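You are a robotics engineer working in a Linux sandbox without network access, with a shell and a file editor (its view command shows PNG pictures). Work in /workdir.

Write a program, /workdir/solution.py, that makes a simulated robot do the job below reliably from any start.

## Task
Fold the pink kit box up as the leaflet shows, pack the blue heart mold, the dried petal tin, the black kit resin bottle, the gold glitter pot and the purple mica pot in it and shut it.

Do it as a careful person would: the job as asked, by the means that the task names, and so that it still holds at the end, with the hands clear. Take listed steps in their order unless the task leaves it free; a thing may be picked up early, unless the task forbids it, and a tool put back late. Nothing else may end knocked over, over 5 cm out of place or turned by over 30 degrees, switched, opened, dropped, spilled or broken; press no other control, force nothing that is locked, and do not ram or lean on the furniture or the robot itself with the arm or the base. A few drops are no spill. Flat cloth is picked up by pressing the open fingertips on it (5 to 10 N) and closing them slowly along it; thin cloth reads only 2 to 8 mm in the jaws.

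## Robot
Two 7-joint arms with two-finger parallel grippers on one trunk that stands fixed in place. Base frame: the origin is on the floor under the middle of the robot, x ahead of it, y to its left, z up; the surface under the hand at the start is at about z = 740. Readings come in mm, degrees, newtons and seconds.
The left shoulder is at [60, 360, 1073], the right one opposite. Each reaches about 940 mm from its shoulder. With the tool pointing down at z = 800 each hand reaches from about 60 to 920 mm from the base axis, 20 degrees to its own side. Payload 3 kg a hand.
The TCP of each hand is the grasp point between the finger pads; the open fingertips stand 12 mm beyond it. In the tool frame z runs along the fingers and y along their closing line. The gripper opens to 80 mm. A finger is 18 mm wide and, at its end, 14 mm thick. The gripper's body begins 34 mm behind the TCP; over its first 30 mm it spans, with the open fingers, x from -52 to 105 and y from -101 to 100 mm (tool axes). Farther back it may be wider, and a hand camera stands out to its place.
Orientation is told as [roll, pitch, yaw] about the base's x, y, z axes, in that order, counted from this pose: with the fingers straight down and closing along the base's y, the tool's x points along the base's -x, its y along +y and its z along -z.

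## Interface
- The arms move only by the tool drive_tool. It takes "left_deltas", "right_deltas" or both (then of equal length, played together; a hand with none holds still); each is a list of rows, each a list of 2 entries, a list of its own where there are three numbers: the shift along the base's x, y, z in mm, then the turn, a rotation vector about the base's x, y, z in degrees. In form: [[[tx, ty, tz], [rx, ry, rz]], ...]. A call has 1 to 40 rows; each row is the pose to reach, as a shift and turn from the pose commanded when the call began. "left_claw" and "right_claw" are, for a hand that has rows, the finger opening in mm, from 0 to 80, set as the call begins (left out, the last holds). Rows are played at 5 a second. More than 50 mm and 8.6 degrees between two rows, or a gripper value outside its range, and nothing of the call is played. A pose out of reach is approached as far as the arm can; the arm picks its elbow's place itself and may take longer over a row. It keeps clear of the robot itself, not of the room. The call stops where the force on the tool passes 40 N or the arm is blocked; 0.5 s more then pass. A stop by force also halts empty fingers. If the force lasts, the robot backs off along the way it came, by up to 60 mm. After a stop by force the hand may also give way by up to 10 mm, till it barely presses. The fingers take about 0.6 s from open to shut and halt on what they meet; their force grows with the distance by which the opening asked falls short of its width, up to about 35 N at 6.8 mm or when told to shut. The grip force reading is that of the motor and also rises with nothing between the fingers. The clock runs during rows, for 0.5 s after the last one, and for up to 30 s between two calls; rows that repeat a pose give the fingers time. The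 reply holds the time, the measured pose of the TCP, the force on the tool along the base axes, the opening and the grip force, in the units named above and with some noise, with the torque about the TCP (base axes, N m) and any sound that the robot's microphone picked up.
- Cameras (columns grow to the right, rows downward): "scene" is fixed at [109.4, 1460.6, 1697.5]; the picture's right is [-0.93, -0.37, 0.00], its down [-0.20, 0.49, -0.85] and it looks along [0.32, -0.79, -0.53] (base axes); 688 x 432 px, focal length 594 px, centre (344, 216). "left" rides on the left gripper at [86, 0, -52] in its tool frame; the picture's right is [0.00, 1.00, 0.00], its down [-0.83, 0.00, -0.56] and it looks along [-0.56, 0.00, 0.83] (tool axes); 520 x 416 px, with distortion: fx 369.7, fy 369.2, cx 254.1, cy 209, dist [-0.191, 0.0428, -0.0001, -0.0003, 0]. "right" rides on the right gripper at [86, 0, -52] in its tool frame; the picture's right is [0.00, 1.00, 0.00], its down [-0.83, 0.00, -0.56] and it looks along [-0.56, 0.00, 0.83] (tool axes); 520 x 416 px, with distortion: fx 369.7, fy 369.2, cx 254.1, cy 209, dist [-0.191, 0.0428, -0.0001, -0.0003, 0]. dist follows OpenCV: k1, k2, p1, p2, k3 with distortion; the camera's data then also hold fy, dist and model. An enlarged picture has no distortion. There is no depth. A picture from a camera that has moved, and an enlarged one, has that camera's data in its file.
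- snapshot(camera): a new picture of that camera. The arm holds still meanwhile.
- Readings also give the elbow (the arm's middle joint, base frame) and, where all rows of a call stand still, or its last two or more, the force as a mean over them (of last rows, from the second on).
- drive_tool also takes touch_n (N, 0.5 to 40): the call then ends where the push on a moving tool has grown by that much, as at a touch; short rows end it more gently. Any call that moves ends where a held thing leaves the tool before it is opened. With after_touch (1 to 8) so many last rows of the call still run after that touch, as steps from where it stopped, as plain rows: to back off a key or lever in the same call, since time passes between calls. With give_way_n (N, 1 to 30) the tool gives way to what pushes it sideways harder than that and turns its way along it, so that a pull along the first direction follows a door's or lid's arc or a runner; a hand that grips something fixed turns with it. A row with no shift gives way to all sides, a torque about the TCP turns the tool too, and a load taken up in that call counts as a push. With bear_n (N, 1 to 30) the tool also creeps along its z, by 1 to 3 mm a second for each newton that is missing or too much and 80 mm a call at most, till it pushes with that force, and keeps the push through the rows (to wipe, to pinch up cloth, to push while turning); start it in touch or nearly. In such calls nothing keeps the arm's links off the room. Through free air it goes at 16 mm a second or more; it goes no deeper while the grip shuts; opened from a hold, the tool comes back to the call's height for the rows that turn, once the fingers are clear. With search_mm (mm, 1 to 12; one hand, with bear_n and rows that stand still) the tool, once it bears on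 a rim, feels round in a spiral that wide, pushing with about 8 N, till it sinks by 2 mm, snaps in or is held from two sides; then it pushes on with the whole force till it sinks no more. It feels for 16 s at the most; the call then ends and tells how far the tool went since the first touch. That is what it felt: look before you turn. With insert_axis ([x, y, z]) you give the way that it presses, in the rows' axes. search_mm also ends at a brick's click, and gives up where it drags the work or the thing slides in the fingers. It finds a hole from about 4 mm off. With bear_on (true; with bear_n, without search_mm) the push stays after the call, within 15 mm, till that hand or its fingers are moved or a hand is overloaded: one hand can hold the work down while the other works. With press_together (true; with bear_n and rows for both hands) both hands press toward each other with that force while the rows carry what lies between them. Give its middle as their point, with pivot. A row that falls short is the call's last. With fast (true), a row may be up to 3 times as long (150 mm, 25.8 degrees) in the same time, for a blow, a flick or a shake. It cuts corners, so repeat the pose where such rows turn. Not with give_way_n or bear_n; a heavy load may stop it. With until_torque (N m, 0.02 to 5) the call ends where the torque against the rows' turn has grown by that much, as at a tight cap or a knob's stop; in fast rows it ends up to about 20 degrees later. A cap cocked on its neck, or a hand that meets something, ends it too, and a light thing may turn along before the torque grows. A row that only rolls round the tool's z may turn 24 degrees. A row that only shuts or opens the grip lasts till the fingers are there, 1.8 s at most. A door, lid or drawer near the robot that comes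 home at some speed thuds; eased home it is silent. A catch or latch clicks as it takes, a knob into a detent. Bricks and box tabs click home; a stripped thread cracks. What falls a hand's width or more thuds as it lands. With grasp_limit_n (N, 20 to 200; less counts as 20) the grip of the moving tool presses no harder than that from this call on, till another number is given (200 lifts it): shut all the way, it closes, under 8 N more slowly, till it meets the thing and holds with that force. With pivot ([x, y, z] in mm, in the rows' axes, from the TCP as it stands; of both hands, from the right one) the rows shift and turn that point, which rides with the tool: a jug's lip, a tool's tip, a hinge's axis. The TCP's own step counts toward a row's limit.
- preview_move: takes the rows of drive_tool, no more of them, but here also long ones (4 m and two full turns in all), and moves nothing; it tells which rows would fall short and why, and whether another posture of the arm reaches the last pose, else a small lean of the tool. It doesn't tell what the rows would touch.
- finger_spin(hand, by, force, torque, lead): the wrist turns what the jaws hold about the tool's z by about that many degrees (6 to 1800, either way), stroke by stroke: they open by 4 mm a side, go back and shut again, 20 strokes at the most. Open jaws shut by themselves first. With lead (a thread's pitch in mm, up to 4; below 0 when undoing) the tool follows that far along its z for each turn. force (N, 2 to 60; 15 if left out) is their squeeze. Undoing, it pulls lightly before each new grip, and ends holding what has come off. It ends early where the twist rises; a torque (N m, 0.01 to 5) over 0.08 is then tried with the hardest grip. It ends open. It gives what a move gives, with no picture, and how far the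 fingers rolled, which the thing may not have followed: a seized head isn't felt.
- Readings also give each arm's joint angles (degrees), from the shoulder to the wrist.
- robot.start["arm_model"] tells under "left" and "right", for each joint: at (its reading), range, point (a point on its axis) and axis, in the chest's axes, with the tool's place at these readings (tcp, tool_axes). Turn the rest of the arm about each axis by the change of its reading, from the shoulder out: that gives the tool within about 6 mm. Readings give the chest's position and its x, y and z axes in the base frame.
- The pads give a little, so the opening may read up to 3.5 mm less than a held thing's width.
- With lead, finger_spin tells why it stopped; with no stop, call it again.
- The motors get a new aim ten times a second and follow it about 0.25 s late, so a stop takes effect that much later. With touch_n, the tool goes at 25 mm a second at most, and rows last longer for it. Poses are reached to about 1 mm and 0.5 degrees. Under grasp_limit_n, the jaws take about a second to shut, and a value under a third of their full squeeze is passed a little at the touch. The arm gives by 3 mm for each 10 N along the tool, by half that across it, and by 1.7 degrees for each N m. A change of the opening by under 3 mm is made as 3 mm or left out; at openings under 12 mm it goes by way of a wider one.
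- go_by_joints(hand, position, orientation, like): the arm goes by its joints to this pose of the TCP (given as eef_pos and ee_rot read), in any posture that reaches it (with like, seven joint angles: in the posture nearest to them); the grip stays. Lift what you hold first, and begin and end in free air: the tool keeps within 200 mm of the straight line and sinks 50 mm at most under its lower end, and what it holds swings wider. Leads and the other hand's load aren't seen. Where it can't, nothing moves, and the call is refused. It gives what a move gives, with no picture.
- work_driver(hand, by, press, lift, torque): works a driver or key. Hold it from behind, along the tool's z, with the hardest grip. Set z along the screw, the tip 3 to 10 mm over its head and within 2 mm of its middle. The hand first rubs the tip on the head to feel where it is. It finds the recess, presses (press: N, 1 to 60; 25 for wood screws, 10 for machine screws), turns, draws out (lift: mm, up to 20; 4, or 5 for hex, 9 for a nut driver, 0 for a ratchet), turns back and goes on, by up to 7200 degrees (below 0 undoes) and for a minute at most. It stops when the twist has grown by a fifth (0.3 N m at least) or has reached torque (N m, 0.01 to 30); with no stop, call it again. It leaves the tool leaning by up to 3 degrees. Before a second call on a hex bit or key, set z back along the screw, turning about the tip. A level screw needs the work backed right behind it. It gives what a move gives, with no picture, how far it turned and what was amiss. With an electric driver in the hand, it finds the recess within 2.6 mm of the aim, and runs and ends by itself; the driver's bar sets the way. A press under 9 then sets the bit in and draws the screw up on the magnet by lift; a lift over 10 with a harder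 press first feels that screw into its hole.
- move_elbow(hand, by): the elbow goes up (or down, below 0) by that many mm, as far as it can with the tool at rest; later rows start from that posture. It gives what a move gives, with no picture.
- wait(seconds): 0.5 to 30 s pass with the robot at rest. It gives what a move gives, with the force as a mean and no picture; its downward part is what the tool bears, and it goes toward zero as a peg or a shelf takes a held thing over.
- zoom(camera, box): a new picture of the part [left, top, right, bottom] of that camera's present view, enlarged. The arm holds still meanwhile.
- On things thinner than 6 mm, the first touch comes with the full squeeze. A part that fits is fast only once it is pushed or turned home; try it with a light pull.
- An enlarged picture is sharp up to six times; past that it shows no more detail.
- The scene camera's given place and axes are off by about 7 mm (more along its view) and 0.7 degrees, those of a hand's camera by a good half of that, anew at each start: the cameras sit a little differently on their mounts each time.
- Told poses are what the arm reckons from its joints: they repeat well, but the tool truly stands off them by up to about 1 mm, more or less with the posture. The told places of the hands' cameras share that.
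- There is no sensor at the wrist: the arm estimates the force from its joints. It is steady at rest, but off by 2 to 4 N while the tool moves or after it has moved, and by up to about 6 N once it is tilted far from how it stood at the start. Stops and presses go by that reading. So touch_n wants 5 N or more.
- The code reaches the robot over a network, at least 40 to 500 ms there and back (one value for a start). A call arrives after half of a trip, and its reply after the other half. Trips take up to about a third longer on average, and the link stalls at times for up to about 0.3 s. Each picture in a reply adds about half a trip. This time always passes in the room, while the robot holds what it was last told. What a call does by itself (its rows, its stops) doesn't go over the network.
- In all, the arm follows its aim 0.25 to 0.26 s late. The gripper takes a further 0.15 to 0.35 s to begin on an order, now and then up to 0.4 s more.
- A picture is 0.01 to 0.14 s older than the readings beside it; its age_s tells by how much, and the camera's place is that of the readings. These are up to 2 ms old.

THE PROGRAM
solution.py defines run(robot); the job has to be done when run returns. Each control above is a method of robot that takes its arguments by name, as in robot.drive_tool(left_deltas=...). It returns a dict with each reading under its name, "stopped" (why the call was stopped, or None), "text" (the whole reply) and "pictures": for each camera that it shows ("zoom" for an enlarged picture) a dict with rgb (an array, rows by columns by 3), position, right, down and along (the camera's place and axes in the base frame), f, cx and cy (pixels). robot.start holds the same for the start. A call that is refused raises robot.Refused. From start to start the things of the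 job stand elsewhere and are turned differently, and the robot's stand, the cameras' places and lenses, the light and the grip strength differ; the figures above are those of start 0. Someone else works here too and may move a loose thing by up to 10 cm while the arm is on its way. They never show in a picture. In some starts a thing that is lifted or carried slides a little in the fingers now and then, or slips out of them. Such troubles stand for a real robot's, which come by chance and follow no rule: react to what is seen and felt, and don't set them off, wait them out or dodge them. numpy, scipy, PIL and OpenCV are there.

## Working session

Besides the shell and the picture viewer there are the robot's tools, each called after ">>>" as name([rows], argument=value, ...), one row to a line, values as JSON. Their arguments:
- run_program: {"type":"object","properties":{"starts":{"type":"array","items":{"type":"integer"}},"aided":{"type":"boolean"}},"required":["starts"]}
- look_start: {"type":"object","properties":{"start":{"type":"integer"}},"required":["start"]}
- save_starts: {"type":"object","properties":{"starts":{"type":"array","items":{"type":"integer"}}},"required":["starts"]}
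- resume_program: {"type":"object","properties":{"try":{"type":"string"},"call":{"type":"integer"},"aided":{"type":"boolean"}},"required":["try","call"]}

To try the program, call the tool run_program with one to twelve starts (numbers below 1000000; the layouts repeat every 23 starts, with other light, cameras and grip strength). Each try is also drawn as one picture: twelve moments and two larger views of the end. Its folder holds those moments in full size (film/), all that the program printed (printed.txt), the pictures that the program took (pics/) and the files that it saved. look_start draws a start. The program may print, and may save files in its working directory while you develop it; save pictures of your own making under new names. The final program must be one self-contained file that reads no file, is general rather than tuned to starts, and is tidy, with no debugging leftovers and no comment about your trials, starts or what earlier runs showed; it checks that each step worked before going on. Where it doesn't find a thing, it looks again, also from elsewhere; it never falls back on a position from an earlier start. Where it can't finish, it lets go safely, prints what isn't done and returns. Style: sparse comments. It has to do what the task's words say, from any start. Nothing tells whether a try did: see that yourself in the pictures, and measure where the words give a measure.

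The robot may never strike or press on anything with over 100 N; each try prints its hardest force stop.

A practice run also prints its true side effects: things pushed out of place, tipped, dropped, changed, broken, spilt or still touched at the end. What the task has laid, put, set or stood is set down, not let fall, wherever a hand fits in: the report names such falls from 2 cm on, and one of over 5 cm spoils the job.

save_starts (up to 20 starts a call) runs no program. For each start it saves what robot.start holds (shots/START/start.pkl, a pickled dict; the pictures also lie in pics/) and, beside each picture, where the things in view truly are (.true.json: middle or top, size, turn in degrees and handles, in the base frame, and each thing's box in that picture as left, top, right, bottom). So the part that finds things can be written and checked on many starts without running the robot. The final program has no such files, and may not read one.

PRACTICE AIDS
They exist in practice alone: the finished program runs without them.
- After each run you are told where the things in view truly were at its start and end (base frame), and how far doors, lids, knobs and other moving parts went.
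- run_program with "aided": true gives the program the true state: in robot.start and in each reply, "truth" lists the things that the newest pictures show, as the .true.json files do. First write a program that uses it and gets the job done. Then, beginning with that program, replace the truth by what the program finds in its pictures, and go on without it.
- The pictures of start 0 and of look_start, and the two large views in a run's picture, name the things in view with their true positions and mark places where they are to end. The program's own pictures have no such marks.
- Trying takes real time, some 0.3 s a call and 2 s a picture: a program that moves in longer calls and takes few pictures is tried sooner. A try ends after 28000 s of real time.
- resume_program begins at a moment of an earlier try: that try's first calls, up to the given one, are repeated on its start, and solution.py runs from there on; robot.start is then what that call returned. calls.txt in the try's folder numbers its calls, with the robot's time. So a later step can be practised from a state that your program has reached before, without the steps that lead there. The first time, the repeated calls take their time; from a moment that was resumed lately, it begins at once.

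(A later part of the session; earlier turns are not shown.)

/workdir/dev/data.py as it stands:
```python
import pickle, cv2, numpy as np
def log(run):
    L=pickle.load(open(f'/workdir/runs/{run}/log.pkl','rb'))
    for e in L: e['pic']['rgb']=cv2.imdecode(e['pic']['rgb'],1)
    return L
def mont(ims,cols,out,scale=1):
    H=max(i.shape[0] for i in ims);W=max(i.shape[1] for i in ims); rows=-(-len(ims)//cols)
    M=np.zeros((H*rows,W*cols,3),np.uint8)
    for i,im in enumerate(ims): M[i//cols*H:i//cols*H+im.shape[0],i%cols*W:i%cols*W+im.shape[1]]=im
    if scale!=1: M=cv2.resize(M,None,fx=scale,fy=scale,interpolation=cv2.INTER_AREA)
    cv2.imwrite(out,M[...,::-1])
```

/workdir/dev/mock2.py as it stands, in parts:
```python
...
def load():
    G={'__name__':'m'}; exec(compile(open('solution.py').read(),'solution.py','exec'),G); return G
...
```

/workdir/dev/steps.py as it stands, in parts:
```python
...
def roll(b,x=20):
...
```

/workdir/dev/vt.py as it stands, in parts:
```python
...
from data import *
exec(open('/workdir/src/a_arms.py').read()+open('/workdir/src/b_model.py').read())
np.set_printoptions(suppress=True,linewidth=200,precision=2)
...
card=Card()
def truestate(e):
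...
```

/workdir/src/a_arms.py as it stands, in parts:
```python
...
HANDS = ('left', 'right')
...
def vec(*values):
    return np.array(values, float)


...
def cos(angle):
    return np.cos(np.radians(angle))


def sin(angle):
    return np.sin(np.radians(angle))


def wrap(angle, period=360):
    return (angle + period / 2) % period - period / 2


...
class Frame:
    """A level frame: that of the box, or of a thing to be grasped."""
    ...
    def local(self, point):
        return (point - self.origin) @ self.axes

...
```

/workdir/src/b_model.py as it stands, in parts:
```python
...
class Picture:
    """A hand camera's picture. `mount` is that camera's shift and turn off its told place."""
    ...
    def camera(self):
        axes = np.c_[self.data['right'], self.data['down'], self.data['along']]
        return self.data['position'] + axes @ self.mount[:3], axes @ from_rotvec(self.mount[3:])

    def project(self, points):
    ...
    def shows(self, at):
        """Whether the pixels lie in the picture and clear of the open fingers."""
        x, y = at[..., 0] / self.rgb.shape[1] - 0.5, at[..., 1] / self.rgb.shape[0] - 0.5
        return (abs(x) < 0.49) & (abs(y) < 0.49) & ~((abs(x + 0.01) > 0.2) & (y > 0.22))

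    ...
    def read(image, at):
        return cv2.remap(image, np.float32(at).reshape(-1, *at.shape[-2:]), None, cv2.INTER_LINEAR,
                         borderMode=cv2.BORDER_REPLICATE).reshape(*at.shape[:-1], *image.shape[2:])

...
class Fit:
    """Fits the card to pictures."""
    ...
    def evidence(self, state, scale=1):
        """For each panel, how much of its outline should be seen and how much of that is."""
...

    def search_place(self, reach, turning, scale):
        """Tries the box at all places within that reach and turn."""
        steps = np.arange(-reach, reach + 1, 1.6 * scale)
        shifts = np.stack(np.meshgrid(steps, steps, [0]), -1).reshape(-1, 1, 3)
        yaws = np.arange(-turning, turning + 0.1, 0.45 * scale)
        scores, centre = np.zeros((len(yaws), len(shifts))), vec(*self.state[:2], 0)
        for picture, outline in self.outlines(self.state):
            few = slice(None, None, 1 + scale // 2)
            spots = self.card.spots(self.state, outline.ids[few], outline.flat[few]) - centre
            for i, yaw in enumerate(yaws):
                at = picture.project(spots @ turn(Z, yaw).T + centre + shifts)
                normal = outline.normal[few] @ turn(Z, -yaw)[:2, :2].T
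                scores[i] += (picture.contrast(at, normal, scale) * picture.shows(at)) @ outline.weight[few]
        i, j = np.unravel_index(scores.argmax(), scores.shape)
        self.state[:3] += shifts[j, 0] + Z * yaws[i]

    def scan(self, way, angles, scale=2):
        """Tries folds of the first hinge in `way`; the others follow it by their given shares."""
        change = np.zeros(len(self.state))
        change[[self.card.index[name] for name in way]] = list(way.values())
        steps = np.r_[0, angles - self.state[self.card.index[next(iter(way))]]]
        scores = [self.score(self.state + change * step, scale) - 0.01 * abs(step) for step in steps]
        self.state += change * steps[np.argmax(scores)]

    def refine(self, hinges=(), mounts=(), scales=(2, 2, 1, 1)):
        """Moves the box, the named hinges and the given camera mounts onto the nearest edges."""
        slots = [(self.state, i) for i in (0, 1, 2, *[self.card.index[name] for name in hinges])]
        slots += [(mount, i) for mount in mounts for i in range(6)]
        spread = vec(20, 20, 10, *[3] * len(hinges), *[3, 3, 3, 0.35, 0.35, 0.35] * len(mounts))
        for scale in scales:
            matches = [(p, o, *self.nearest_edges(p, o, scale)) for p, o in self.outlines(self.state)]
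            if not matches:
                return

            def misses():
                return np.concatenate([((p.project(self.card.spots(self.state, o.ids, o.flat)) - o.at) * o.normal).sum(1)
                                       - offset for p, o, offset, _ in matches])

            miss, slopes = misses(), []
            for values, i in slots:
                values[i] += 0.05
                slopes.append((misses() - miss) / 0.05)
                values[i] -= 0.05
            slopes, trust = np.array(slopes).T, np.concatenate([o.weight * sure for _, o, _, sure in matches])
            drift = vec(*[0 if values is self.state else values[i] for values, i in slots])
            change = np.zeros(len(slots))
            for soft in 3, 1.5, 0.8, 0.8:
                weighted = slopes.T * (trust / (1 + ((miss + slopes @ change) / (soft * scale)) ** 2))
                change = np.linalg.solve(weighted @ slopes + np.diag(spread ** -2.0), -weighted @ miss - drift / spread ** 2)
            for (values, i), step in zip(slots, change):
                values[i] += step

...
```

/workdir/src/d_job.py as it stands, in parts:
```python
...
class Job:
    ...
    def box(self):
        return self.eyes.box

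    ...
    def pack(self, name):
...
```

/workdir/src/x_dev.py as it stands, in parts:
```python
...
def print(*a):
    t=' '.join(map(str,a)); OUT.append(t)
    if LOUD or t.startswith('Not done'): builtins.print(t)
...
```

>>> resume_program(try="046_start7", call=157, aided=true)

```text
start 7: the program ran to its end; ended at 345 s after 9 calls; force stops 0; side effects: kit box lid is still touched; kit box left dust is still touched; picture: runs/050_start7/film.png
truly, at the start (base frame, mm): pink kit box middle [624.0, 202.0, 741.0], turned 15.0 degrees; blue heart mold middle [760.0, -177.0, 757.0], turned -88.0 degrees; pink kit box inside top [624.0, 204.0, 743.0], turned 15.0 degrees; dried petal tin middle [631.0, -192.0, 757.0], turned -80.0 degrees; black kit resin bottle middle [745.0, -93.0, 758.0], turned -79.0 degrees; gold glitter pot middle [656.0, -104.0, 759.0], turned -73.0 degrees; purple mica pot middle [572.0, -119.0, 759.0], turned -91.0 degrees; pink kit box left side middle [510.0, 172.0, 741.0], turned to 0.0 degrees (shut 90.0, open 0.0); pink kit box back wall middle [595.0, 312.0, 741.0], turned to -0.0 degrees (shut 90.0, open 0.0); pink kit box front wall middle [653.0, 93.0, 741.0], turned to -0.0 degrees (shut 90.0, open 0.0); pink kit box left back ear middle [481.0, 281.0, 741.0], turned to 0.0 degrees (shut 90.0, open 0.0); pink kit box left front ear middle [539.0, 63.0, 741.0], turned to -0.0 degrees (shut 90.0, open 0.0); pink kit box wall top middle [661.0, 64.0, 741.0], turned to -0.0 degrees (shut 90.0, open 0.0); pink kit box right side middle [738.0, 233.0, 741.0], turned to -0.0 degrees (shut 90.0, open 0.0); kit goods board middle [665.0, -145.0, 744.0], turned -83.0 degrees; pink kit box inner wall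 middle [669.0, 36.0, 741.0], turned to -0.0 degrees (shut 90.0, open 0.0)
truly, at the end (base frame, mm): pink kit box middle [607.0, 86.0, 742.0], turned -9.0 degrees; pink kit box inside top [607.0, 88.0, 743.0], turned -9.0 degrees; dried petal tin middle [631.0, -192.0, 757.0], turned -80.0 degrees; black kit resin bottle middle [745.0, -93.0, 758.0], turned -79.0 degrees; gold glitter pot middle [656.0, -104.0, 759.0], turned -73.0 degrees; purple mica pot middle [572.0, -119.0, 759.0], turned -91.0 degrees; pink kit box left lid wing middle [537.0, 324.0, 750.0], turned to 25.6 degrees (shut 90.0, open 0.0); pink kit box lid middle [641.0, 305.0, 741.0], turned to 0.1 degrees (shut 90.0, open 0.0); pink kit box back wall middle [624.0, 198.0, 741.0], turned to -0.1 degrees (shut 90.0, open 0.0); pink kit box right lid wing middle [725.0, 295.0, 762.0], turned to 95.4 degrees (shut 90.0, open 0.0); pink kit box left back ear middle [558.0, 182.0, 769.0], turned to 81.3 degrees (shut 90.0, open 0.0); pink kit box right back ear middle [682.0, 163.0, 769.0], turned to 81.3 degrees (shut 90.0, open 0.0); pink kit box lid flap middle [657.0, 407.0, 742.0], turned to 0.1 degrees (shut 90.0, open 0.0); pink kit box left side middle [516.0, 100.0, 768.0], turned to 88.8 degrees (shut 90.0, open 0.0); pink kit box right side middle [697.0, 72.0, 768.0], turned to 88.8 degrees (shut 90.0, open 0.0); pink kit box inner wall middle [594.0, 7.0, 769.0], turned to 97.0 degrees (shut 90.0, open 0.0)
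truly, parts that move: pink kit box left side turns from 90 (shut) to 0 (open) degrees: 0 at the start, 0 to 88.8 on the way, 88.8 at the end; pink kit box back wall turns from 90 (shut) to 0 (open) degrees: -0 at the start, -0.1 to -0 on the way, -0.1 at the end; pink kit box front wall turns from 90 (shut) to 0 (open) degrees: -0 at the start, -0 to 89.5 on the way, 89.5 at the end; pink kit box left back ear turns from 90 (shut) to 0 (open) degrees: 0 at the start, 0 to 81.3 on the way, 81.3 at the end; pink kit box left front ear turns from 90 (shut) to 0 (open) degrees: -0 at the start, -0 to 89.6 on the way, 89.6 at the end; pink kit box wall top turns from 90 (shut) to 0 (open) degrees: -0 at the start, -0 to 82.1 on the way, 82.1 at the end; pink kit box right side turns from 90 (shut) to 0 (open) degrees: -0 at the start, -0 to 88.8 on the way, 88.8 at the end; pink kit box inner wall turns from 90 (shut) to 0 (open) degrees: -0 at the start, -0 to 97 on the way, 97 at the end
floor 3.387321804458179 [486.6 361.4 754.6]
 #6  LID=0 LW=0 lF[-6, 2, 2] w0.0 g20 rF[-7, -4, 26] w0.0 g21 [605.0, 86.0] -8.0 
      [-41.2  -0.2   0.3] [  1.9 175.7  16.9] [-83.2 224.3   1. ]
 #7  LID=0 LW=0 lF[-10, 5, 1] w0.0 g19 rF[-3, -4, 26] w0.0 g22 [606.0, 87.0] -8.0 
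      [-38.    0.8   0.3] [  3.7 176.   17. ] [-81.3 225.5   1. ]
 #8  LID=0 LW=5 lF[-10, 6, -3] w0.0 g20 rF[-2, -3, 26] w0.0 g21 [606.0, 87.0] -8.0 
      [-37.3   1.1   4.2] [  4.6 175.9  17. ] [-80.3 225.6   1. ]
 #9  LID=0 LW=25 lF[-12, 8, -1] w0.0 g19 rF[2, -2, 25] w0.0 g21 [607.0, 86.0] -9.0 
      [-28.3   2.   18.7] [  6.7 175.5  16.9] [-77.4 226.    1. ]
```

```bash
cd /workdir; cat > t2.py <<'E'
exec(open('dev/vt.py').read())
import json,glob
N=['blue heart mold','dried petal tin','black kit resin bottle','gold glitter pot','purple mica pot']
def crop(p,t,res=0.5,R=45):
    g=np.arange(-R,R,res)+res/2; f=Frame((*t['centre'][:2],t['foot_top_z'][1]),t['yaw'])
    P=f.origin+g[None,:,None]*f.axes[:,0]-g[:,None,None]*f.axes[:,1]
    return np.uint8(p.read(p.rgb,p.project(P)))
cols=[]
for run,idx in (('046_start1',None),('046_start15',None),('042_start0',None)):
    L=log(run); m={h:np.zeros(6) for h in HANDS}
    P=[Picture(e['pic'],m[e['hand']]) for e in L[:10]]; T=truestate(L[9])
    f=Fit(card,P,T*(np.arange(17)<3)); f.refine(mounts=list(m.values()),scales=(4,2,2,1,1))
    J=[i for i,e in enumerate(L) if 'pack' in e['where']]; k=len(J)//5; print(run,len(J))
    for o in (0,1,2) if run!='042_start0' else (1,):
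        cols.append([crop(Picture(L[J[k*n+o]]['pic'],m['right']),L[J[k*n+o]]['truth'][N[n]]) for n in range(5)])
for s in (4,9,10,13):
    d=pickle.load(open(f'shots/{s}/start.pkl','rb')); tr=json.load(open(glob.glob(f'shots/{s}/pics/*right.true.json')[0]))
    tr=tr if isinstance(tr,list) else tr[[k for k in tr if isinstance(tr[k],list)][0]]
    tr={t['name']:t for t in tr}
    cols.append([crop(Picture(d['pictures']['right'],np.zeros(6)),tr[n]) if n in tr else np.zeros((180,180,3),np.uint8) for n in N])
mont([c[n] for n in range(5) for c in cols],len(cols),'pics/a.png')
E
python3 t2.py
```

```text
046_start1 20
046_start15 20
042_start0 10
```

View /workdir/pics/a.png

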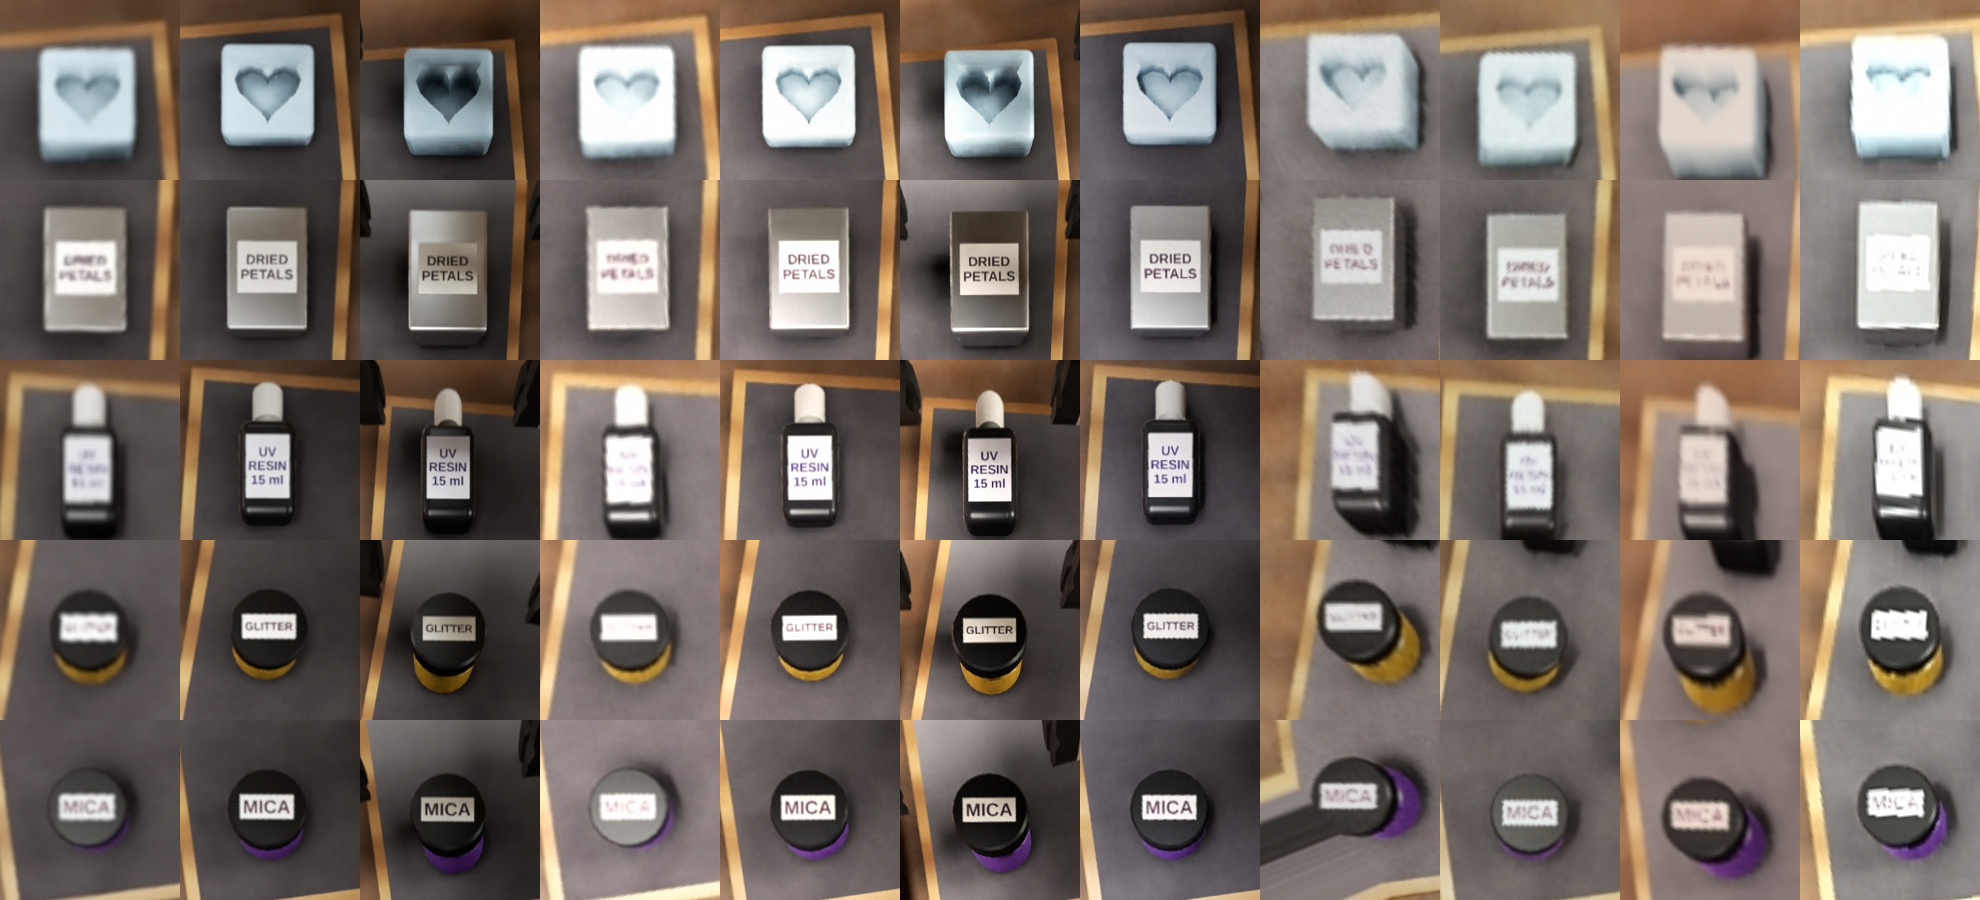

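```bash
cd /workdir; python3 - <<'E'
s=open('src/b_model.py').read()
s=s.replace('''    def search_place(self, reach''','''    def quality(self):
        due, found = self.evidence(self.state, 2)
        return found.sum() / (due.sum() + 10)

    def search_place(self, reach''')
s=s.replace('''    def refine(self, hinges=()''','''    def settle(self, moved, loose):
        """Searches the folds of the moved hinges, and of loose ones whose panels are not where they were."""
        for _ in range(2):
            for name in loose:
                due, found = np.array(self.evidence(self.state, 2))[:, self.card.index[name] - 2]
                if name in moved or due > 5 and found < 0.4 * due:
                    self.scan({name: 1}, np.arange(-70 if 'ear' in name else 0, 125, 2.5))
                    if name == 'back':
                        self.scan({'back': 1, 'lid': -1}, np.arange(0, 90, 2.5))
            self.refine([name for name in loose if self.state[self.card.index[name]]])

    def refine(self, hinges=()''')
open('src/b_model.py','w').write(s)
E
cat > src/c_eyes.py <<'E'


def rectangle(length, width, middle=0):
    return middle + np.array([1 + 1j, -1 + 1j, -1 - 1j, 1 - 1j]).real * length / 2 + 1j * vec(1, 1, -1, -1) * width / 2


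class Good:
    """A thing to pack. Its x runs along its length; the fingers close along its y.
    `marks` are outlines on its top, as complex corners, each brighter (1), darker (-1) or either (0) inside."""

    def __init__(self, name, size, symmetry, slot, marks, colour=None):
        self.name, self.symmetry, self.slot, self.colour = name, symmetry, slot, colour
        self.length, self.width, self.height = size
        self.marks = []
        for corners, shade in marks:
            for a, b in zip(corners, np.roll(corners, -1)):
                count = max(1, int(abs(b - a) / 4))
                self.marks += [(a + (b - a) * (k + 0.5) / count, 1j * (b - a) / abs(b - a), shade) for k in range(count)]

    def distance(self, frame, points):
        """Level distance of points from the good when it stands at that frame."""
        radius = self.width / 2 if self.colour else 3
        over = abs(frame.local(points)[..., :2]) - vec(self.length, self.width) / 2 + radius
        return np.linalg.norm(np.maximum(over, 0), axis=-1) + np.minimum(over.max(-1), 0) - radius


HEART = np.array([6, 10.5 + 5j, 9.5 + 12j, 3 + 16j, -5 + 13j, -18, -5 - 13j, 3 - 16j, 9.5 - 12j, 10.5 - 5j])
POT = [(rectangle(13, 27), 1), (rectangle(13, 27), 1), (18.7 * np.exp(2j * np.pi * np.arange(20) / 20), -1)]
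GOODS = [
    Good('blue heart mold', (48, 48, 18), 90, (-29, -37, 90), [(rectangle(47, 47), 1), (HEART, -1)]),
    Good('dried petal tin', (62, 40, 18), 180, (37, -32, 90), [(rectangle(25, 29), 1), (rectangle(25, 29), 1),
                                                               (rectangle(61, 39.5), 0)]),
    Good('black kit resin bottle', (72, 30, 20), 180, (-43, 30, 90),
         [(rectangle(32, 22, -8.5), 1), (rectangle(52, 29, -10), -1), (rectangle(18, 14.5, 25), 1)]),
    Good('gold glitter pot', (40, 40, 22), 15, (38, 25, 90), POT, 'gold'),
    Good('purple mica pot', (40, 40, 22), 15, (-2, 47, 0), POT, 'purple')]


def match(picture, good, centre, reach, cell, yaws):
    """Scores the good's marks at the places round `centre`, level with it: places, best yaws, scores."""
    count, margin = int(reach / cell), int(42 / cell)
    line = np.arange(-count - margin, count + margin + 1) * cell
    places = centre + np.stack(np.meshgrid(line, line, [0]), -1)[:, :, 0]
    at = picture.project(places)
    light = np.log(picture.read(cv2.GaussianBlur(picture.rgb.min(2), (0, 0), 0.3 + cell / 2), at) + 20)
    down, across = np.gradient(cv2.GaussianBlur(light, (0, 0), 1 / cell ** 0.7), cell)
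    slope = (across + 1j * down) / np.sqrt(across ** 2 + down ** 2 + 0.03 ** 2) * picture.shows(at)
    slope, size = slope.astype(np.complex64), 2 * count + 1
    either = slope ** 2
    scores = np.zeros((len(yaws), size, size), np.float32)
    for score, spin in zip(scores, np.exp(1j * np.radians(yaws))):
        for point, inward, shade in good.marks:
            i, j = margin + round((point * spin).imag / cell), margin + round((point * spin).real / cell)
            way = np.conj(inward * spin)
            image, factor = (slope, way * shade) if shade else (either, way ** 2)
            score += (image[i:i + size, j:j + size] * complex(factor)).real
    return places[margin:-margin, margin:-margin], yaws[scores.argmax(0)], scores.max(0) / len(good.marks)


def side_colour(picture, good, top):
    """From -1 to 1, whether a pot's side shows the good's own colour or the other one."""
    if not good.colour:
        return 0
    toward = picture.camera()[0] - top
    angles = np.degrees(np.arctan2(toward[1], toward[0])) + np.arange(-50, 51, 10)
    side = [top + vec(18 * cos(a), 18 * sin(a), -depth) for a in angles for depth in (12, 16, 20)]
    red, green, blue = picture.read(picture.rgb, picture.project(np.array(side))).T + 5
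    share = np.mean((blue < 0.5 * green) & (red < 1.7 * green)) - np.mean((blue > 1.35 * green) & (blue > red))
    return np.clip(3 * share * (1 if good.colour == 'gold' else -1), -1, 1)


def spot(picture, good, centre, reach):
    """The frame of the good's top, if the picture shows it within reach of `centre`."""
    places, yaws, scores = match(picture, good, centre, reach, 2, np.arange(0, 360 if good.symmetry == 90 or
                                                                           good.length > 70 else 180, 7.5))
    found = []
    for _ in range(4):
        best = np.unravel_index(scores.argmax(), scores.shape)
        near, turned, fine = match(picture, good, places[best], 3, 0.5, yaws[best] + np.arange(-6, 6.1, 1.5))
        k = np.unravel_index(fine.argmax(), fine.shape)
        colour = side_colour(picture, good, near[k])
        found.append((fine[k] + min(0.4 * colour, 0.1 * colour), Frame(near[k], turned[k])))
        scores[np.linalg.norm(places - places[best], axis=-1) < 14] = 0
    score, frame = max(found, key=lambda pair: pair[0])
    SCORES[:] = sorted([pair[0] for pair in found])[::-1]
    return frame if score > 0.5 else None


SCORES = []
E
cat > t2.py <<'E'
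exec(open('dev/vt.py').read()+open('src/c_eyes.py').read())
import json,glob
def test(p,T,centre,reach,only=None):
    r=[]
    for g in GOODS:
        if g.name not in T or (only is not None and g is not GOODS[only]): continue
        t=T[g.name]; top=vec(*t['centre'][:2],t['foot_top_z'][1]); c=centre if centre is not None else top+(7,-5,0)
        f=spot(p,g,vec(c[0],c[1],top[2]),reach)
        if f is None: r.append(f'NONE {SCORES[0]:.2f}'+('' if p.shows(p.project(top)) else '(out)'))
        else:
            e=f.origin-top; r.append(f"{e[0]:.1f},{e[1]:.1f},{wrap(f.yaw-t['yaw']-90,180):.0f} {SCORES[0]:.2f}/{SCORES[1]:.2f}")
    return ' | '.join(r)
for run in ('046_start1','046_start15'):
    L=log(run); m={h:np.zeros(6) for h in HANDS}
    P=[Picture(e['pic'],m[e['hand']]) for e in L[:10]]; T=truestate(L[9])
    f=Fit(card,P,T*(np.arange(17)<3)); f.refine(mounts=list(m.values()),scales=(4,2,2,1,1))
    J=[i for i,e in enumerate(L) if 'pack' in e['where']]; k=len(J)//5
    pic=lambda i:Picture(L[J[i]]['pic'],m['right'])
    t=time.time(); print(run,'survey',test(pic(0),L[J[0]]['truth'],(670,-150),200),time.time()-t)
    for o in (1,2,3): print('   ',o,*[test(pic(4*n+o),L[J[4*n+o]]['truth'],None,40,n)+' | ' for n in range(5)])
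    print('  tray',test(pic(19),L[J[19]]['truth'],(600,85),100))
for s in range(20):
    d=pickle.load(open(f'shots/{s}/start.pkl','rb')); tr=json.load(open(glob.glob(f'shots/{s}/pics/*right.true.json')[0]))
    tr=tr if isinstance(tr,list) else tr[[k for k in tr if isinstance(tr[k],list)][0]]
    print(s,test(Picture(d['pictures']['right'],np.zeros(6)),{t['name']:t for t in tr},(670,-150),200))
E
python3 t2.py
```

```text
046_start1 survey -1.0,1.5,0 0.90/0.53 | 0.0,2.0,-0 0.96/0.53 | -251.5,111.0,-10 0.56/0.52 | -1.0,-0.5,0 0.80/0.65 | 171.5,3.0,14 0.65/0.54 0.6803159713745117
    1 1.0,1.0,0 0.94/0.47 |  1.0,1.5,-0 0.98/0.57 |  -0.5,1.0,-2 0.84/0.64 |  3.0,0.5,2 0.93/0.36 |  3.5,1.0,-2 0.90/0.36 | 
    2 0.0,0.5,0 0.88/0.48 |  -17.5,0.5,-0 0.61/0.59 |  -3.5,2.0,0 0.61/0.54 |  1.5,0.0,2 0.89/0.35 |  1.0,1.0,2 0.92/0.41 | 
    3 0.0,2.0,0 0.63/0.44 |  1.0,2.5,-1 0.76/0.44 |  -1.0,-0.5,-1 0.89/0.69 |  0.5,2.5,-2 0.93/0.52 |  0.0,1.5,-2 0.81/0.80 | 
  tray 1.0,4.5,-1 0.96/0.64 | 1.0,2.5,-2 0.81/0.55 | 0.0,-0.5,2 0.79/0.77 | 0.5,3.0,-1 0.89/0.77 | 0.0,1.5,-2 0.81/0.80
046_start15 survey -1.0,2.0,2 0.81/0.48 | 1.5,1.0,-0 0.89/0.52 | -3.0,0.5,0 0.70/0.45 | 1.5,0.5,-2 0.81/0.54 | 1.0,-6.5,-2 0.59/0.54 0.6479194164276123
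    1 0.5,0.5,0 0.91/0.44 |  1.0,0.5,1 0.94/0.57 |  -1.0,-1.0,0 0.84/0.65 |  2.0,0.5,2 0.92/0.39 |  2.0,1.0,0 0.88/0.41 | 
    2 -2.0,1.0,0 0.84/0.46 |  -0.5,0.0,-0 0.95/0.60 |  -3.5,-0.5,2 0.58/0.56 |  0.0,0.0,2 1.09/0.42 |  0.5,-0.5,3 1.06/0.37 | 
    3 0.0,-1.0,2 0.59/0.43 |  0.0,0.5,-0 0.75/0.44 |  1.0,-2.5,2 0.84/0.68 |  0.5,-0.5,1 0.99/0.45 |  -0.5,1.0,-2 0.87/0.54 | 
  tray 1.5,2.5,-0 0.94/0.56 | 0.5,2.0,1 0.92/0.53 | 1.0,1.0,2 0.79/0.78 | 0.5,1.0,-2 1.04/0.87 | -0.5,1.0,-2 0.87/0.54
0 -6.0,4.0,0 0.83/0.54 | -1.5,4.0,-0 0.66/0.52 | -134.5,-122.0,-2 0.65/0.62 | -2.5,1.0,0 0.80/0.58 | 191.0,13.0,-68 0.58/0.50
1 1.0,2.5,0 0.86/0.57 | 1.0,3.0,1 0.95/0.60 | -139.0,-115.5,-2 0.59/0.56 | 2.5,2.5,-3 0.87/0.62 | 3.0,3.5,2 0.69/0.62
2 -6.5,0.0,2 0.81/0.58 | -1.0,-0.5,-0 0.89/0.56 | -157.5,-102.5,-2 0.63/0.61 | -2.0,-2.5,3 0.88/0.58 | 0.5,-2.5,0 0.81/0.58
3 4.0,7.0,0 0.79/0.48 | 4.0,6.0,0 0.89/0.59 | 15.5,-90.0,-12 0.59/0.49 | 3.5,8.0,4 0.88/0.52 | 3.5,8.0,-1 0.80/0.52
4 3.5,-4.0,2 0.71/0.61 | 6.0,-2.0,-1 0.86/0.52 | -138.5,-106.0,-2 0.61/0.54 | 7.0,-2.0,1 1.01/0.48 | 4.0,-8.0,-11 0.78/0.51
5 0.0,-2.0,1 0.84/0.52 | 0.0,-2.5,0 0.90/0.56 | 31.0,-95.0,-11 0.51/0.45 | 1.5,-2.0,-0 0.89/0.51 | 1.5,-3.0,1 0.72/0.51
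6 -2.5,0.5,-2 0.79/0.44 | -2.0,-0.5,-0 0.88/0.59 | 10.5,-97.5,-14 0.57/0.51 | -0.5,-0.5,2 0.89/0.51 | -1.0,0.0,-2 0.79/0.51
7 0.0,4.5,-0 0.82/0.60 | 1.0,4.0,0 0.68/0.55 | -119.5,-132.5,-0 0.62/0.62 | 1.5,5.0,1 0.84/0.61 | 0.5,-8.5,7 0.61/0.58
8 -1.5,-3.0,0 0.81/0.52 | -1.0,-3.5,0 0.93/0.56 | 7.5,-102.0,-12 0.55/0.54 | 2.0,-3.0,4 0.89/0.49 | 0.5,-2.5,-1 0.73/0.49
9 -4.0,-1.0,-1 0.83/0.46 | -3.0,-0.5,0 0.94/0.58 | -6.0,-3.0,0 0.75/0.44 | -1.0,0.0,-1 0.83/0.59 | -0.5,1.5,2 0.66/0.59
10 -2.5,1.5,-0 0.67/0.47 | -2.5,3.5,-1 0.74/0.51 | -169.5,-98.5,-2 0.64/0.61 | 109.0,-16.5,-71 0.54/0.47 | -1.0,5.5,4 0.93/0.54
11 4.0,-0.5,2 0.76/0.50 | 3.0,-0.5,-0 0.85/0.62 | -130.0,-127.5,0 0.60/0.58 | 4.5,0.0,3 0.81/0.58 | 1.5,-9.5,-2 0.59/0.58
12 5.0,5.0,0 0.89/0.56 | 4.5,6.5,1 0.93/0.60 | -137.5,-112.5,-2 0.59/0.56 | 7.5,6.0,2 0.81/0.61 | 177.5,8.5,10 0.61/0.60
13 2.0,-5.5,-2 0.71/0.45 | 3.0,-3.5,-0 0.76/0.58 | -136.0,-129.0,-2 0.60/0.52 | 4.5,-4.0,-3 0.93/0.48 | 4.5,-3.5,-2 0.86/0.55
14 -2.0,2.0,-1 0.80/0.48 | 0.0,2.5,0 0.81/0.57 | -150.0,-92.5,-2 0.64/0.63 | 1.0,0.5,4 1.03/0.50 | 1.5,0.5,0 0.93/0.55
15 -5.5,4.0,2 0.66/0.43 | 0.0,3.5,-0 0.78/0.56 | -150.0,-94.5,-3 0.64/0.62 | 0.5,2.5,3 0.84/0.51 | 1.5,3.5,-2 0.92/0.53
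16 2.5,-2.5,-2 0.83/0.66 | 0.0,-2.0,0 0.87/0.53 | -139.5,-114.0,-4 0.64/0.55 | 1.0,-0.5,2 0.99/0.51 | -1.0,0.5,-1 0.86/0.56
17 -3.5,-2.0,-1 0.80/0.47 | -3.0,-2.0,0 0.92/0.56 | -144.5,-123.5,-1 0.64/0.64 | -1.5,-2.5,-4 0.92/0.53 | -1.5,-1.5,-1 0.83/0.57
18 -7.0,-2.5,2 0.81/0.47 | -3.0,-2.5,0 0.91/0.56 | -165.5,-94.5,-0 0.64/0.63 | -2.5,-3.0,-0 1.01/0.52 | -2.0,-3.5,1 0.87/0.52
19 -7.0,0.5,-2 0.83/0.49 | -3.5,0.0,0 0.92/0.60 | -8.5,-3.0,1 0.71/0.59 | -1.5,-1.0,-0 0.96/0.51 | -1.0,-1.0,1 0.81/0.51
```

```bash
cd /workdir; cat > src/c_goods.py <<'E'


def rectangle(length, width, middle=0):
    return middle + vec(1, -1, -1, 1) * length / 2 + 1j * vec(1, 1, -1, -1) * width / 2


class Good:
    """A thing to pack. Its x runs along its length and the fingers close along its y; `slot` is its x, y and
    yaw in the box. `marks` are outlines on its top, as complex corners, each with a weight: above 0 where the
    inside is brighter, below 0 where it is darker, 0 where it may be either."""

    def __init__(self, name, size, slot, marks, colour=None):
        self.name, self.slot, self.colour = name, slot, colour
        self.length, self.width, self.height = size
        self.marks = []
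        for corners, weight in marks:
            for a, b in zip(corners, np.roll(corners, -1)):
                count = max(1, int(abs(b - a) / 4))
                self.marks += [(a + (b - a) * (k + 0.5) / count, 1j * (b - a) / abs(b - a), weight) for k in range(count)]

    def grasp_turns(self):
        return range(0, 360, 15 if self.colour else 90 if self.length == self.width else 180)

    def distance(self, frame, points):
        """Level distance of points from the good when it stands at that frame."""
        radius = self.width / 2 if self.colour else 3
        over = abs(frame.local(points)[..., :2]) - vec(self.length, self.width) / 2 + radius
        return np.linalg.norm(np.maximum(over, 0), axis=-1) + np.minimum(over.max(-1), 0) - radius


HEART = np.array([6, 10.5 + 5j, 9.5 + 12j, 3 + 16j, -5 + 13j, -18, -5 - 13j, 3 - 16j, 9.5 - 12j, 10.5 - 5j])
POT = [(rectangle(13, 27), 3), (18.7 * np.exp(2j * np.pi * np.arange(20) / 20), -1)]
GOODS = [
    Good('blue heart mold', (48, 48, 18), (-29, -37, 90), [(rectangle(47, 47), 1), (HEART, -1)]),
    Good('dried petal tin', (62, 40, 18), (37, -32, 90), [(rectangle(25, 29), 2), (rectangle(61, 39.5), 0)]),
    Good('black kit resin bottle', (72, 30, 20), (-43, 30, 90), [(rectangle(32, 22, -8.5), 1), (rectangle(19, 14.5, 24), 1)]),
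    Good('gold glitter pot', (40, 40, 22), (38, 25, 90), POT, 'gold'),
    Good('purple mica pot', (40, 40, 22), (-2, 47, 0), POT, 'purple')]


def match(picture, good, centre, reach, cell, yaws):
    """Scores the good's marks at the places round `centre`, level with it: places, best yaws, scores."""
    count, margin = int(reach / cell), int(42 / cell)
    line = np.arange(-count - margin, count + margin + 1) * cell
    places = centre + np.stack(np.meshgrid(line, line, [0]), -1)[:, :, 0]
    at = picture.project(places)
    light = np.log(picture.read(cv2.GaussianBlur(picture.rgb.min(2), (0, 0), 0.2 + cell / 3), at) + 20)
    down, across = np.gradient(cv2.GaussianBlur(light, (0, 0), 0.8 / cell), cell)
    slope = (across + 1j * down) / np.sqrt(across ** 2 + down ** 2 + 0.03 ** 2) * picture.shows(at)
    slope, size = slope.astype(np.complex64), 2 * count + 1
    either = slope ** 2
    scores = np.zeros((len(yaws), size, size), np.float32)
    for score, spin in zip(scores, np.exp(1j * np.radians(yaws))):
        for point, inward, weight in good.marks:
            i, j = 2 * margin - margin + round((point * spin).imag / cell), margin + round((point * spin).real / cell)
            way = np.conj(inward * spin)
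            image, factor = (slope, way * weight) if weight else (either, way ** 2)
            score += (image[i:i + size, j:j + size] * complex(factor)).real
    total = sum(abs(weight) or 1 for _, _, weight in good.marks)
    return places[margin:-margin, margin:-margin], yaws[scores.argmax(0)], scores.max(0) / total


def side_colour(picture, good, top):
    """From -1 to 1, whether a pot's side shows the good's own colour or the other pot's."""
    if not good.colour:
        return 0
    toward = picture.camera()[0] - top
    angles = np.degrees(np.arctan2(toward[1], toward[0])) + np.arange(-50, 51, 10)
    side = [top + vec(18 * cos(a), 18 * sin(a), -depth) for a in angles for depth in (12, 16, 20)]
    red, green, blue = picture.read(picture.rgb, picture.project(np.array(side))).T + 5
    share = np.mean((blue < 0.5 * green) & (red < 1.7 * green)) - np.mean((blue > 1.35 * green) & (blue > red))
    return np.clip(3 * share * (1 if good.colour == 'gold' else -1), -1, 1)


def spot_goods(picture, centre, reach):
    """The goods that the picture shows within reach of `centre`, taken to stand level with it: the frames of
    their tops."""
    sightings = []
    for good in GOODS:
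        places, yaws, scores = match(picture, good, centre + Z * good.height, reach, 2, np.arange(0, 360, 7.5))
        for _ in range(4):
            best = np.unravel_index(scores.argmax(), scores.shape)
            near, turned, fine = match(picture, good, places[best], 3, 0.5, yaws[best] + np.arange(-6, 6.1, 1.5))
            k = np.unravel_index(fine.argmax(), fine.shape)
            colour = side_colour(picture, good, near[k])
            sightings.append((fine[k] + min(0.4 * colour, 0.1 * colour), good, Frame(near[k], turned[k])))
            scores[np.linalg.norm(places - places[best], axis=-1) < 14] = 0
    found = {}; SCORES.clear()
    for score, good, frame in sorted(sightings, key=lambda sighting: -sighting[0]):
        if score > 0.62 and good not in found and all(g.distance(f, frame.origin) > 8 for g, f in found.items()):
            found[good] = frame; SCORES[good] = score
    return found


SCORES = {}
E
sed -i 's/2 \* margin - margin + round/margin + round/' src/c_goods.py
cat > t2.py <<'E'
exec(open('dev/vt.py').read()+open('src/c_goods.py').read())
import json,glob
def test(p,T,centre,reach,only=None):
    r=[]
    if only is not None: t=T[GOODS[only].name]; centre=(t['centre'][0]+7,t['centre'][1]-5,t['foot_top_z'][0])
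    F=spot_goods(p,vec(*centre),reach)
    for g in GOODS:
        if g.name not in T: continue
        t=T[g.name]; top=vec(*t['centre'][:2],t['foot_top_z'][1]); f=F.get(g)
        if only is not None and g is not GOODS[only]:
            if f and np.linalg.norm(f.origin-top)>12: r.append(f'FALSE {g.name[:6]} {SCORES[g]:.2f}')
            continue
        if f is None: r.append(f'NONE'+('' if p.shows(p.project(top)) else '(out)'))
        else:
            e=f.origin-top; r.append(f"{e[0]:.1f},{e[1]:.1f},{wrap(f.yaw-t['yaw']-90,180):.0f} {SCORES[g]:.2f}")
    return ' | '.join(r)
for run in ('046_start1','046_start15'):
    L=log(run); m={h:np.zeros(6) for h in HANDS}
    P=[Picture(e['pic'],m[e['hand']]) for e in L[:10]]; T=truestate(L[9])
    f=Fit(card,P,T*(np.arange(17)<3)); f.refine(mounts=list(m.values()),scales=(4,2,2,1,1))
    J=[i for i,e in enumerate(L) if 'pack' in e['where']]; k=len(J)//5
    pic=lambda i:Picture(L[J[i]]['pic'],m['right'])
    t=time.time(); print(run,'survey',test(pic(0),L[J[0]]['truth'],(670,-150,748),200),time.time()-t)
    print(run,'survey',test(pic(12),L[J[12]]['truth'],(670,-150,748),200))
    for o in (1,2,3): print('   ',o,*[test(pic(4*n+o),L[J[4*n+o]]['truth'],None,70,n)+' | ' for n in range(5)])
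    print('  tray',test(pic(19),L[J[19]]['truth'],(600,85,743),100))
for s in range(20):
    d=pickle.load(open(f'shots/{s}/start.pkl','rb')); tr=json.load(open(glob.glob(f'shots/{s}/pics/*right.true.json')[0]))
    tr=tr if isinstance(tr,list) else tr[[k for k in tr if isinstance(tr[k],list)][0]]
    print(s,test(Picture(d['pictures']['right'],np.zeros(6)),{t['name']:t for t in tr},(670,-150,748),200))
E
python3 t2.py
```

```text
046_start1 survey -1.0,1.5,0 0.90 | 0.0,2.0,-0 0.96 | -1.5,0.5,0 0.97 | 1.0,0.5,-3 0.87 | 2.0,2.5,0 0.72 0.9293913841247559
046_start1 survey 1.0,-1.0,0 0.75 | -0.5,-3.0,-2 0.67 | NONE(out) | 2.5,0.5,2 0.88 | 2.0,3.0,0 0.72
    1 1.0,1.0,0 0.94 |  1.0,1.5,-0 0.98 |  1.0,1.0,0 0.98 |  3.0,0.5,2 0.97 |  2.5,1.5,-3 0.94 | 
    2 0.0,0.5,0 0.87 |  NONE | FALSE black  0.71 |  -1.5,0.5,-2 0.89 |  1.0,0.0,-2 0.94 |  1.0,1.0,2 0.97 | 
    3 -0.5,1.5,0 0.63 |  1.0,2.5,-1 0.77 | FALSE black  0.63 |  -0.5,1.0,0 0.95 |  0.5,2.5,-2 0.95 | FALSE purple 0.62 |  0.0,1.5,-2 0.85 | 
  tray 1.0,4.5,-1 0.96 | 1.0,2.5,-2 0.82 | 0.5,2.0,2 0.93 | 1.0,2.5,2 0.93 | 0.0,1.5,-2 0.85
046_start15 survey -0.5,2.0,2 0.81 | 1.5,1.0,-0 0.90 | -1.0,0.5,0 0.97 | 1.5,0.5,-3 0.88 | NONE 0.8822588920593262
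046_start15 survey NONE | NONE | 6.5,-199.0,86 0.64 | 2.5,0.5,3 0.91 | 3.0,1.5,3 0.68
    1 0.5,0.5,0 0.90 |  1.0,0.5,1 0.94 |  0.0,0.0,0 0.98 |  2.5,0.0,2 0.97 |  3.0,0.0,-2 0.94 | 
    2 -2.0,1.0,0 0.83 |  -0.5,0.0,-0 0.95 |  -2.5,0.0,-2 0.91 |  0.0,0.0,2 1.09 |  0.5,-0.5,3 1.07 | 
    3 NONE | FALSE gold g 0.64 |  0.0,0.5,-0 0.77 | FALSE gold g 0.65 |  0.5,-1.5,1 0.91 |  0.5,-0.5,1 0.99 |  -0.5,1.0,-2 0.89 | 
  tray 1.5,2.5,-0 0.94 | 0.5,2.0,1 0.93 | 1.0,0.0,4 0.91 | 0.5,1.0,-2 1.05 | -0.5,1.0,-2 0.89
0 -6.0,4.0,0 0.83 | -1.5,4.0,-0 0.67 | -6.5,0.5,-2 0.95 | -2.0,2.5,0 0.87 | -0.5,3.5,0 0.78
1 1.0,2.5,0 0.87 | 1.0,3.0,1 0.95 | 1.0,2.5,-2 0.96 | 3.0,2.5,0 0.93 | 3.0,3.5,2 0.78
2 -6.5,0.0,2 0.81 | -1.0,-0.5,-0 0.90 | -8.5,-2.5,-3 0.94 | -2.5,-2.5,3 0.94 | 0.5,-2.5,0 0.88
3 4.0,7.0,0 0.79 | 4.0,6.0,0 0.91 | 3.5,7.5,-1 0.96 | 3.5,7.5,2 0.93 | 3.5,7.5,-1 0.86
4 3.5,-4.0,2 0.72 | 6.0,-2.0,-1 0.86 | NONE | 7.0,-2.0,1 1.03 | 8.0,-2.5,1 0.84
5 0.5,-2.0,-0 0.84 | 0.0,-2.5,0 0.90 | -1.5,-2.5,-2 0.96 | 1.5,-2.0,-0 0.94 | 1.0,-3.0,4 0.82
6 -2.5,0.5,-2 0.79 | -2.0,-0.5,-0 0.89 | NONE(out) | -1.0,-0.5,2 0.94 | -1.5,-0.5,-2 0.85
7 0.0,4.5,-0 0.82 | 1.0,4.0,0 0.69 | -0.5,3.5,-2 0.95 | 1.5,5.0,2 0.90 | 0.5,-8.5,7 0.64
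8 -1.5,-3.0,0 0.81 | -1.0,-3.5,0 0.94 | -2.0,-4.0,-1 0.96 | 1.0,-2.5,-1 0.94 | 0.5,-2.5,-1 0.82
9 -4.0,-1.0,-1 0.83 | -3.0,-0.5,0 0.95 | -4.5,-2.0,0 0.98 | -1.5,-0.5,-1 0.89 | -0.5,1.0,-1 0.76
10 -2.5,1.5,-0 0.67 | -2.5,3.5,-1 0.75 | -1.0,1.5,-5 0.82 | NONE(out) | -1.0,5.0,1 0.97
11 4.0,-0.5,2 0.75 | 3.0,-0.5,-0 0.86 | 3.0,-0.5,0 0.97 | 4.0,0.0,3 0.88 | 3.5,0.0,0 0.73
12 5.0,5.0,0 0.89 | 4.5,6.5,1 0.93 | 4.5,5.0,-2 0.97 | 7.0,6.0,2 0.87 | NONE
13 2.0,-5.5,-2 0.71 | 3.0,-3.5,-0 0.75 | 3.0,-5.0,-3 0.93 | 4.0,-4.0,-2 0.97 | 4.0,-2.5,-3 0.91
14 -1.5,2.0,-1 0.80 | 0.5,2.0,0 0.82 | -3.5,0.5,-2 0.85 | 0.5,1.0,-1 1.05 | 1.5,0.5,0 0.98
15 -5.5,4.0,2 0.66 | 0.0,3.5,-0 0.78 | -3.0,2.0,-3 0.92 | 0.5,2.5,3 0.87 | 1.5,3.5,-2 0.97
16 2.5,-2.5,-2 0.83 | 0.0,-2.0,0 0.86 | NONE(out) | 1.0,-0.5,2 1.01 | -1.5,0.5,0 0.90
17 -3.5,-2.0,-1 0.80 | -3.0,-2.0,0 0.92 | -4.0,-1.5,0 0.71 | -1.5,-2.5,0 0.96 | -1.5,-1.5,-1 0.88
18 -7.0,-2.5,2 0.81 | -3.0,-2.5,0 0.91 | -7.0,-3.5,-4 0.93 | -2.5,-3.0,-0 1.04 | -2.0,-3.5,1 0.92
19 -7.0,0.5,-2 0.83 | -3.5,0.0,0 0.92 | -7.0,-2.5,-0 0.96 | -1.5,-1.5,2 1.00 | -1.0,-1.0,1 0.89
```

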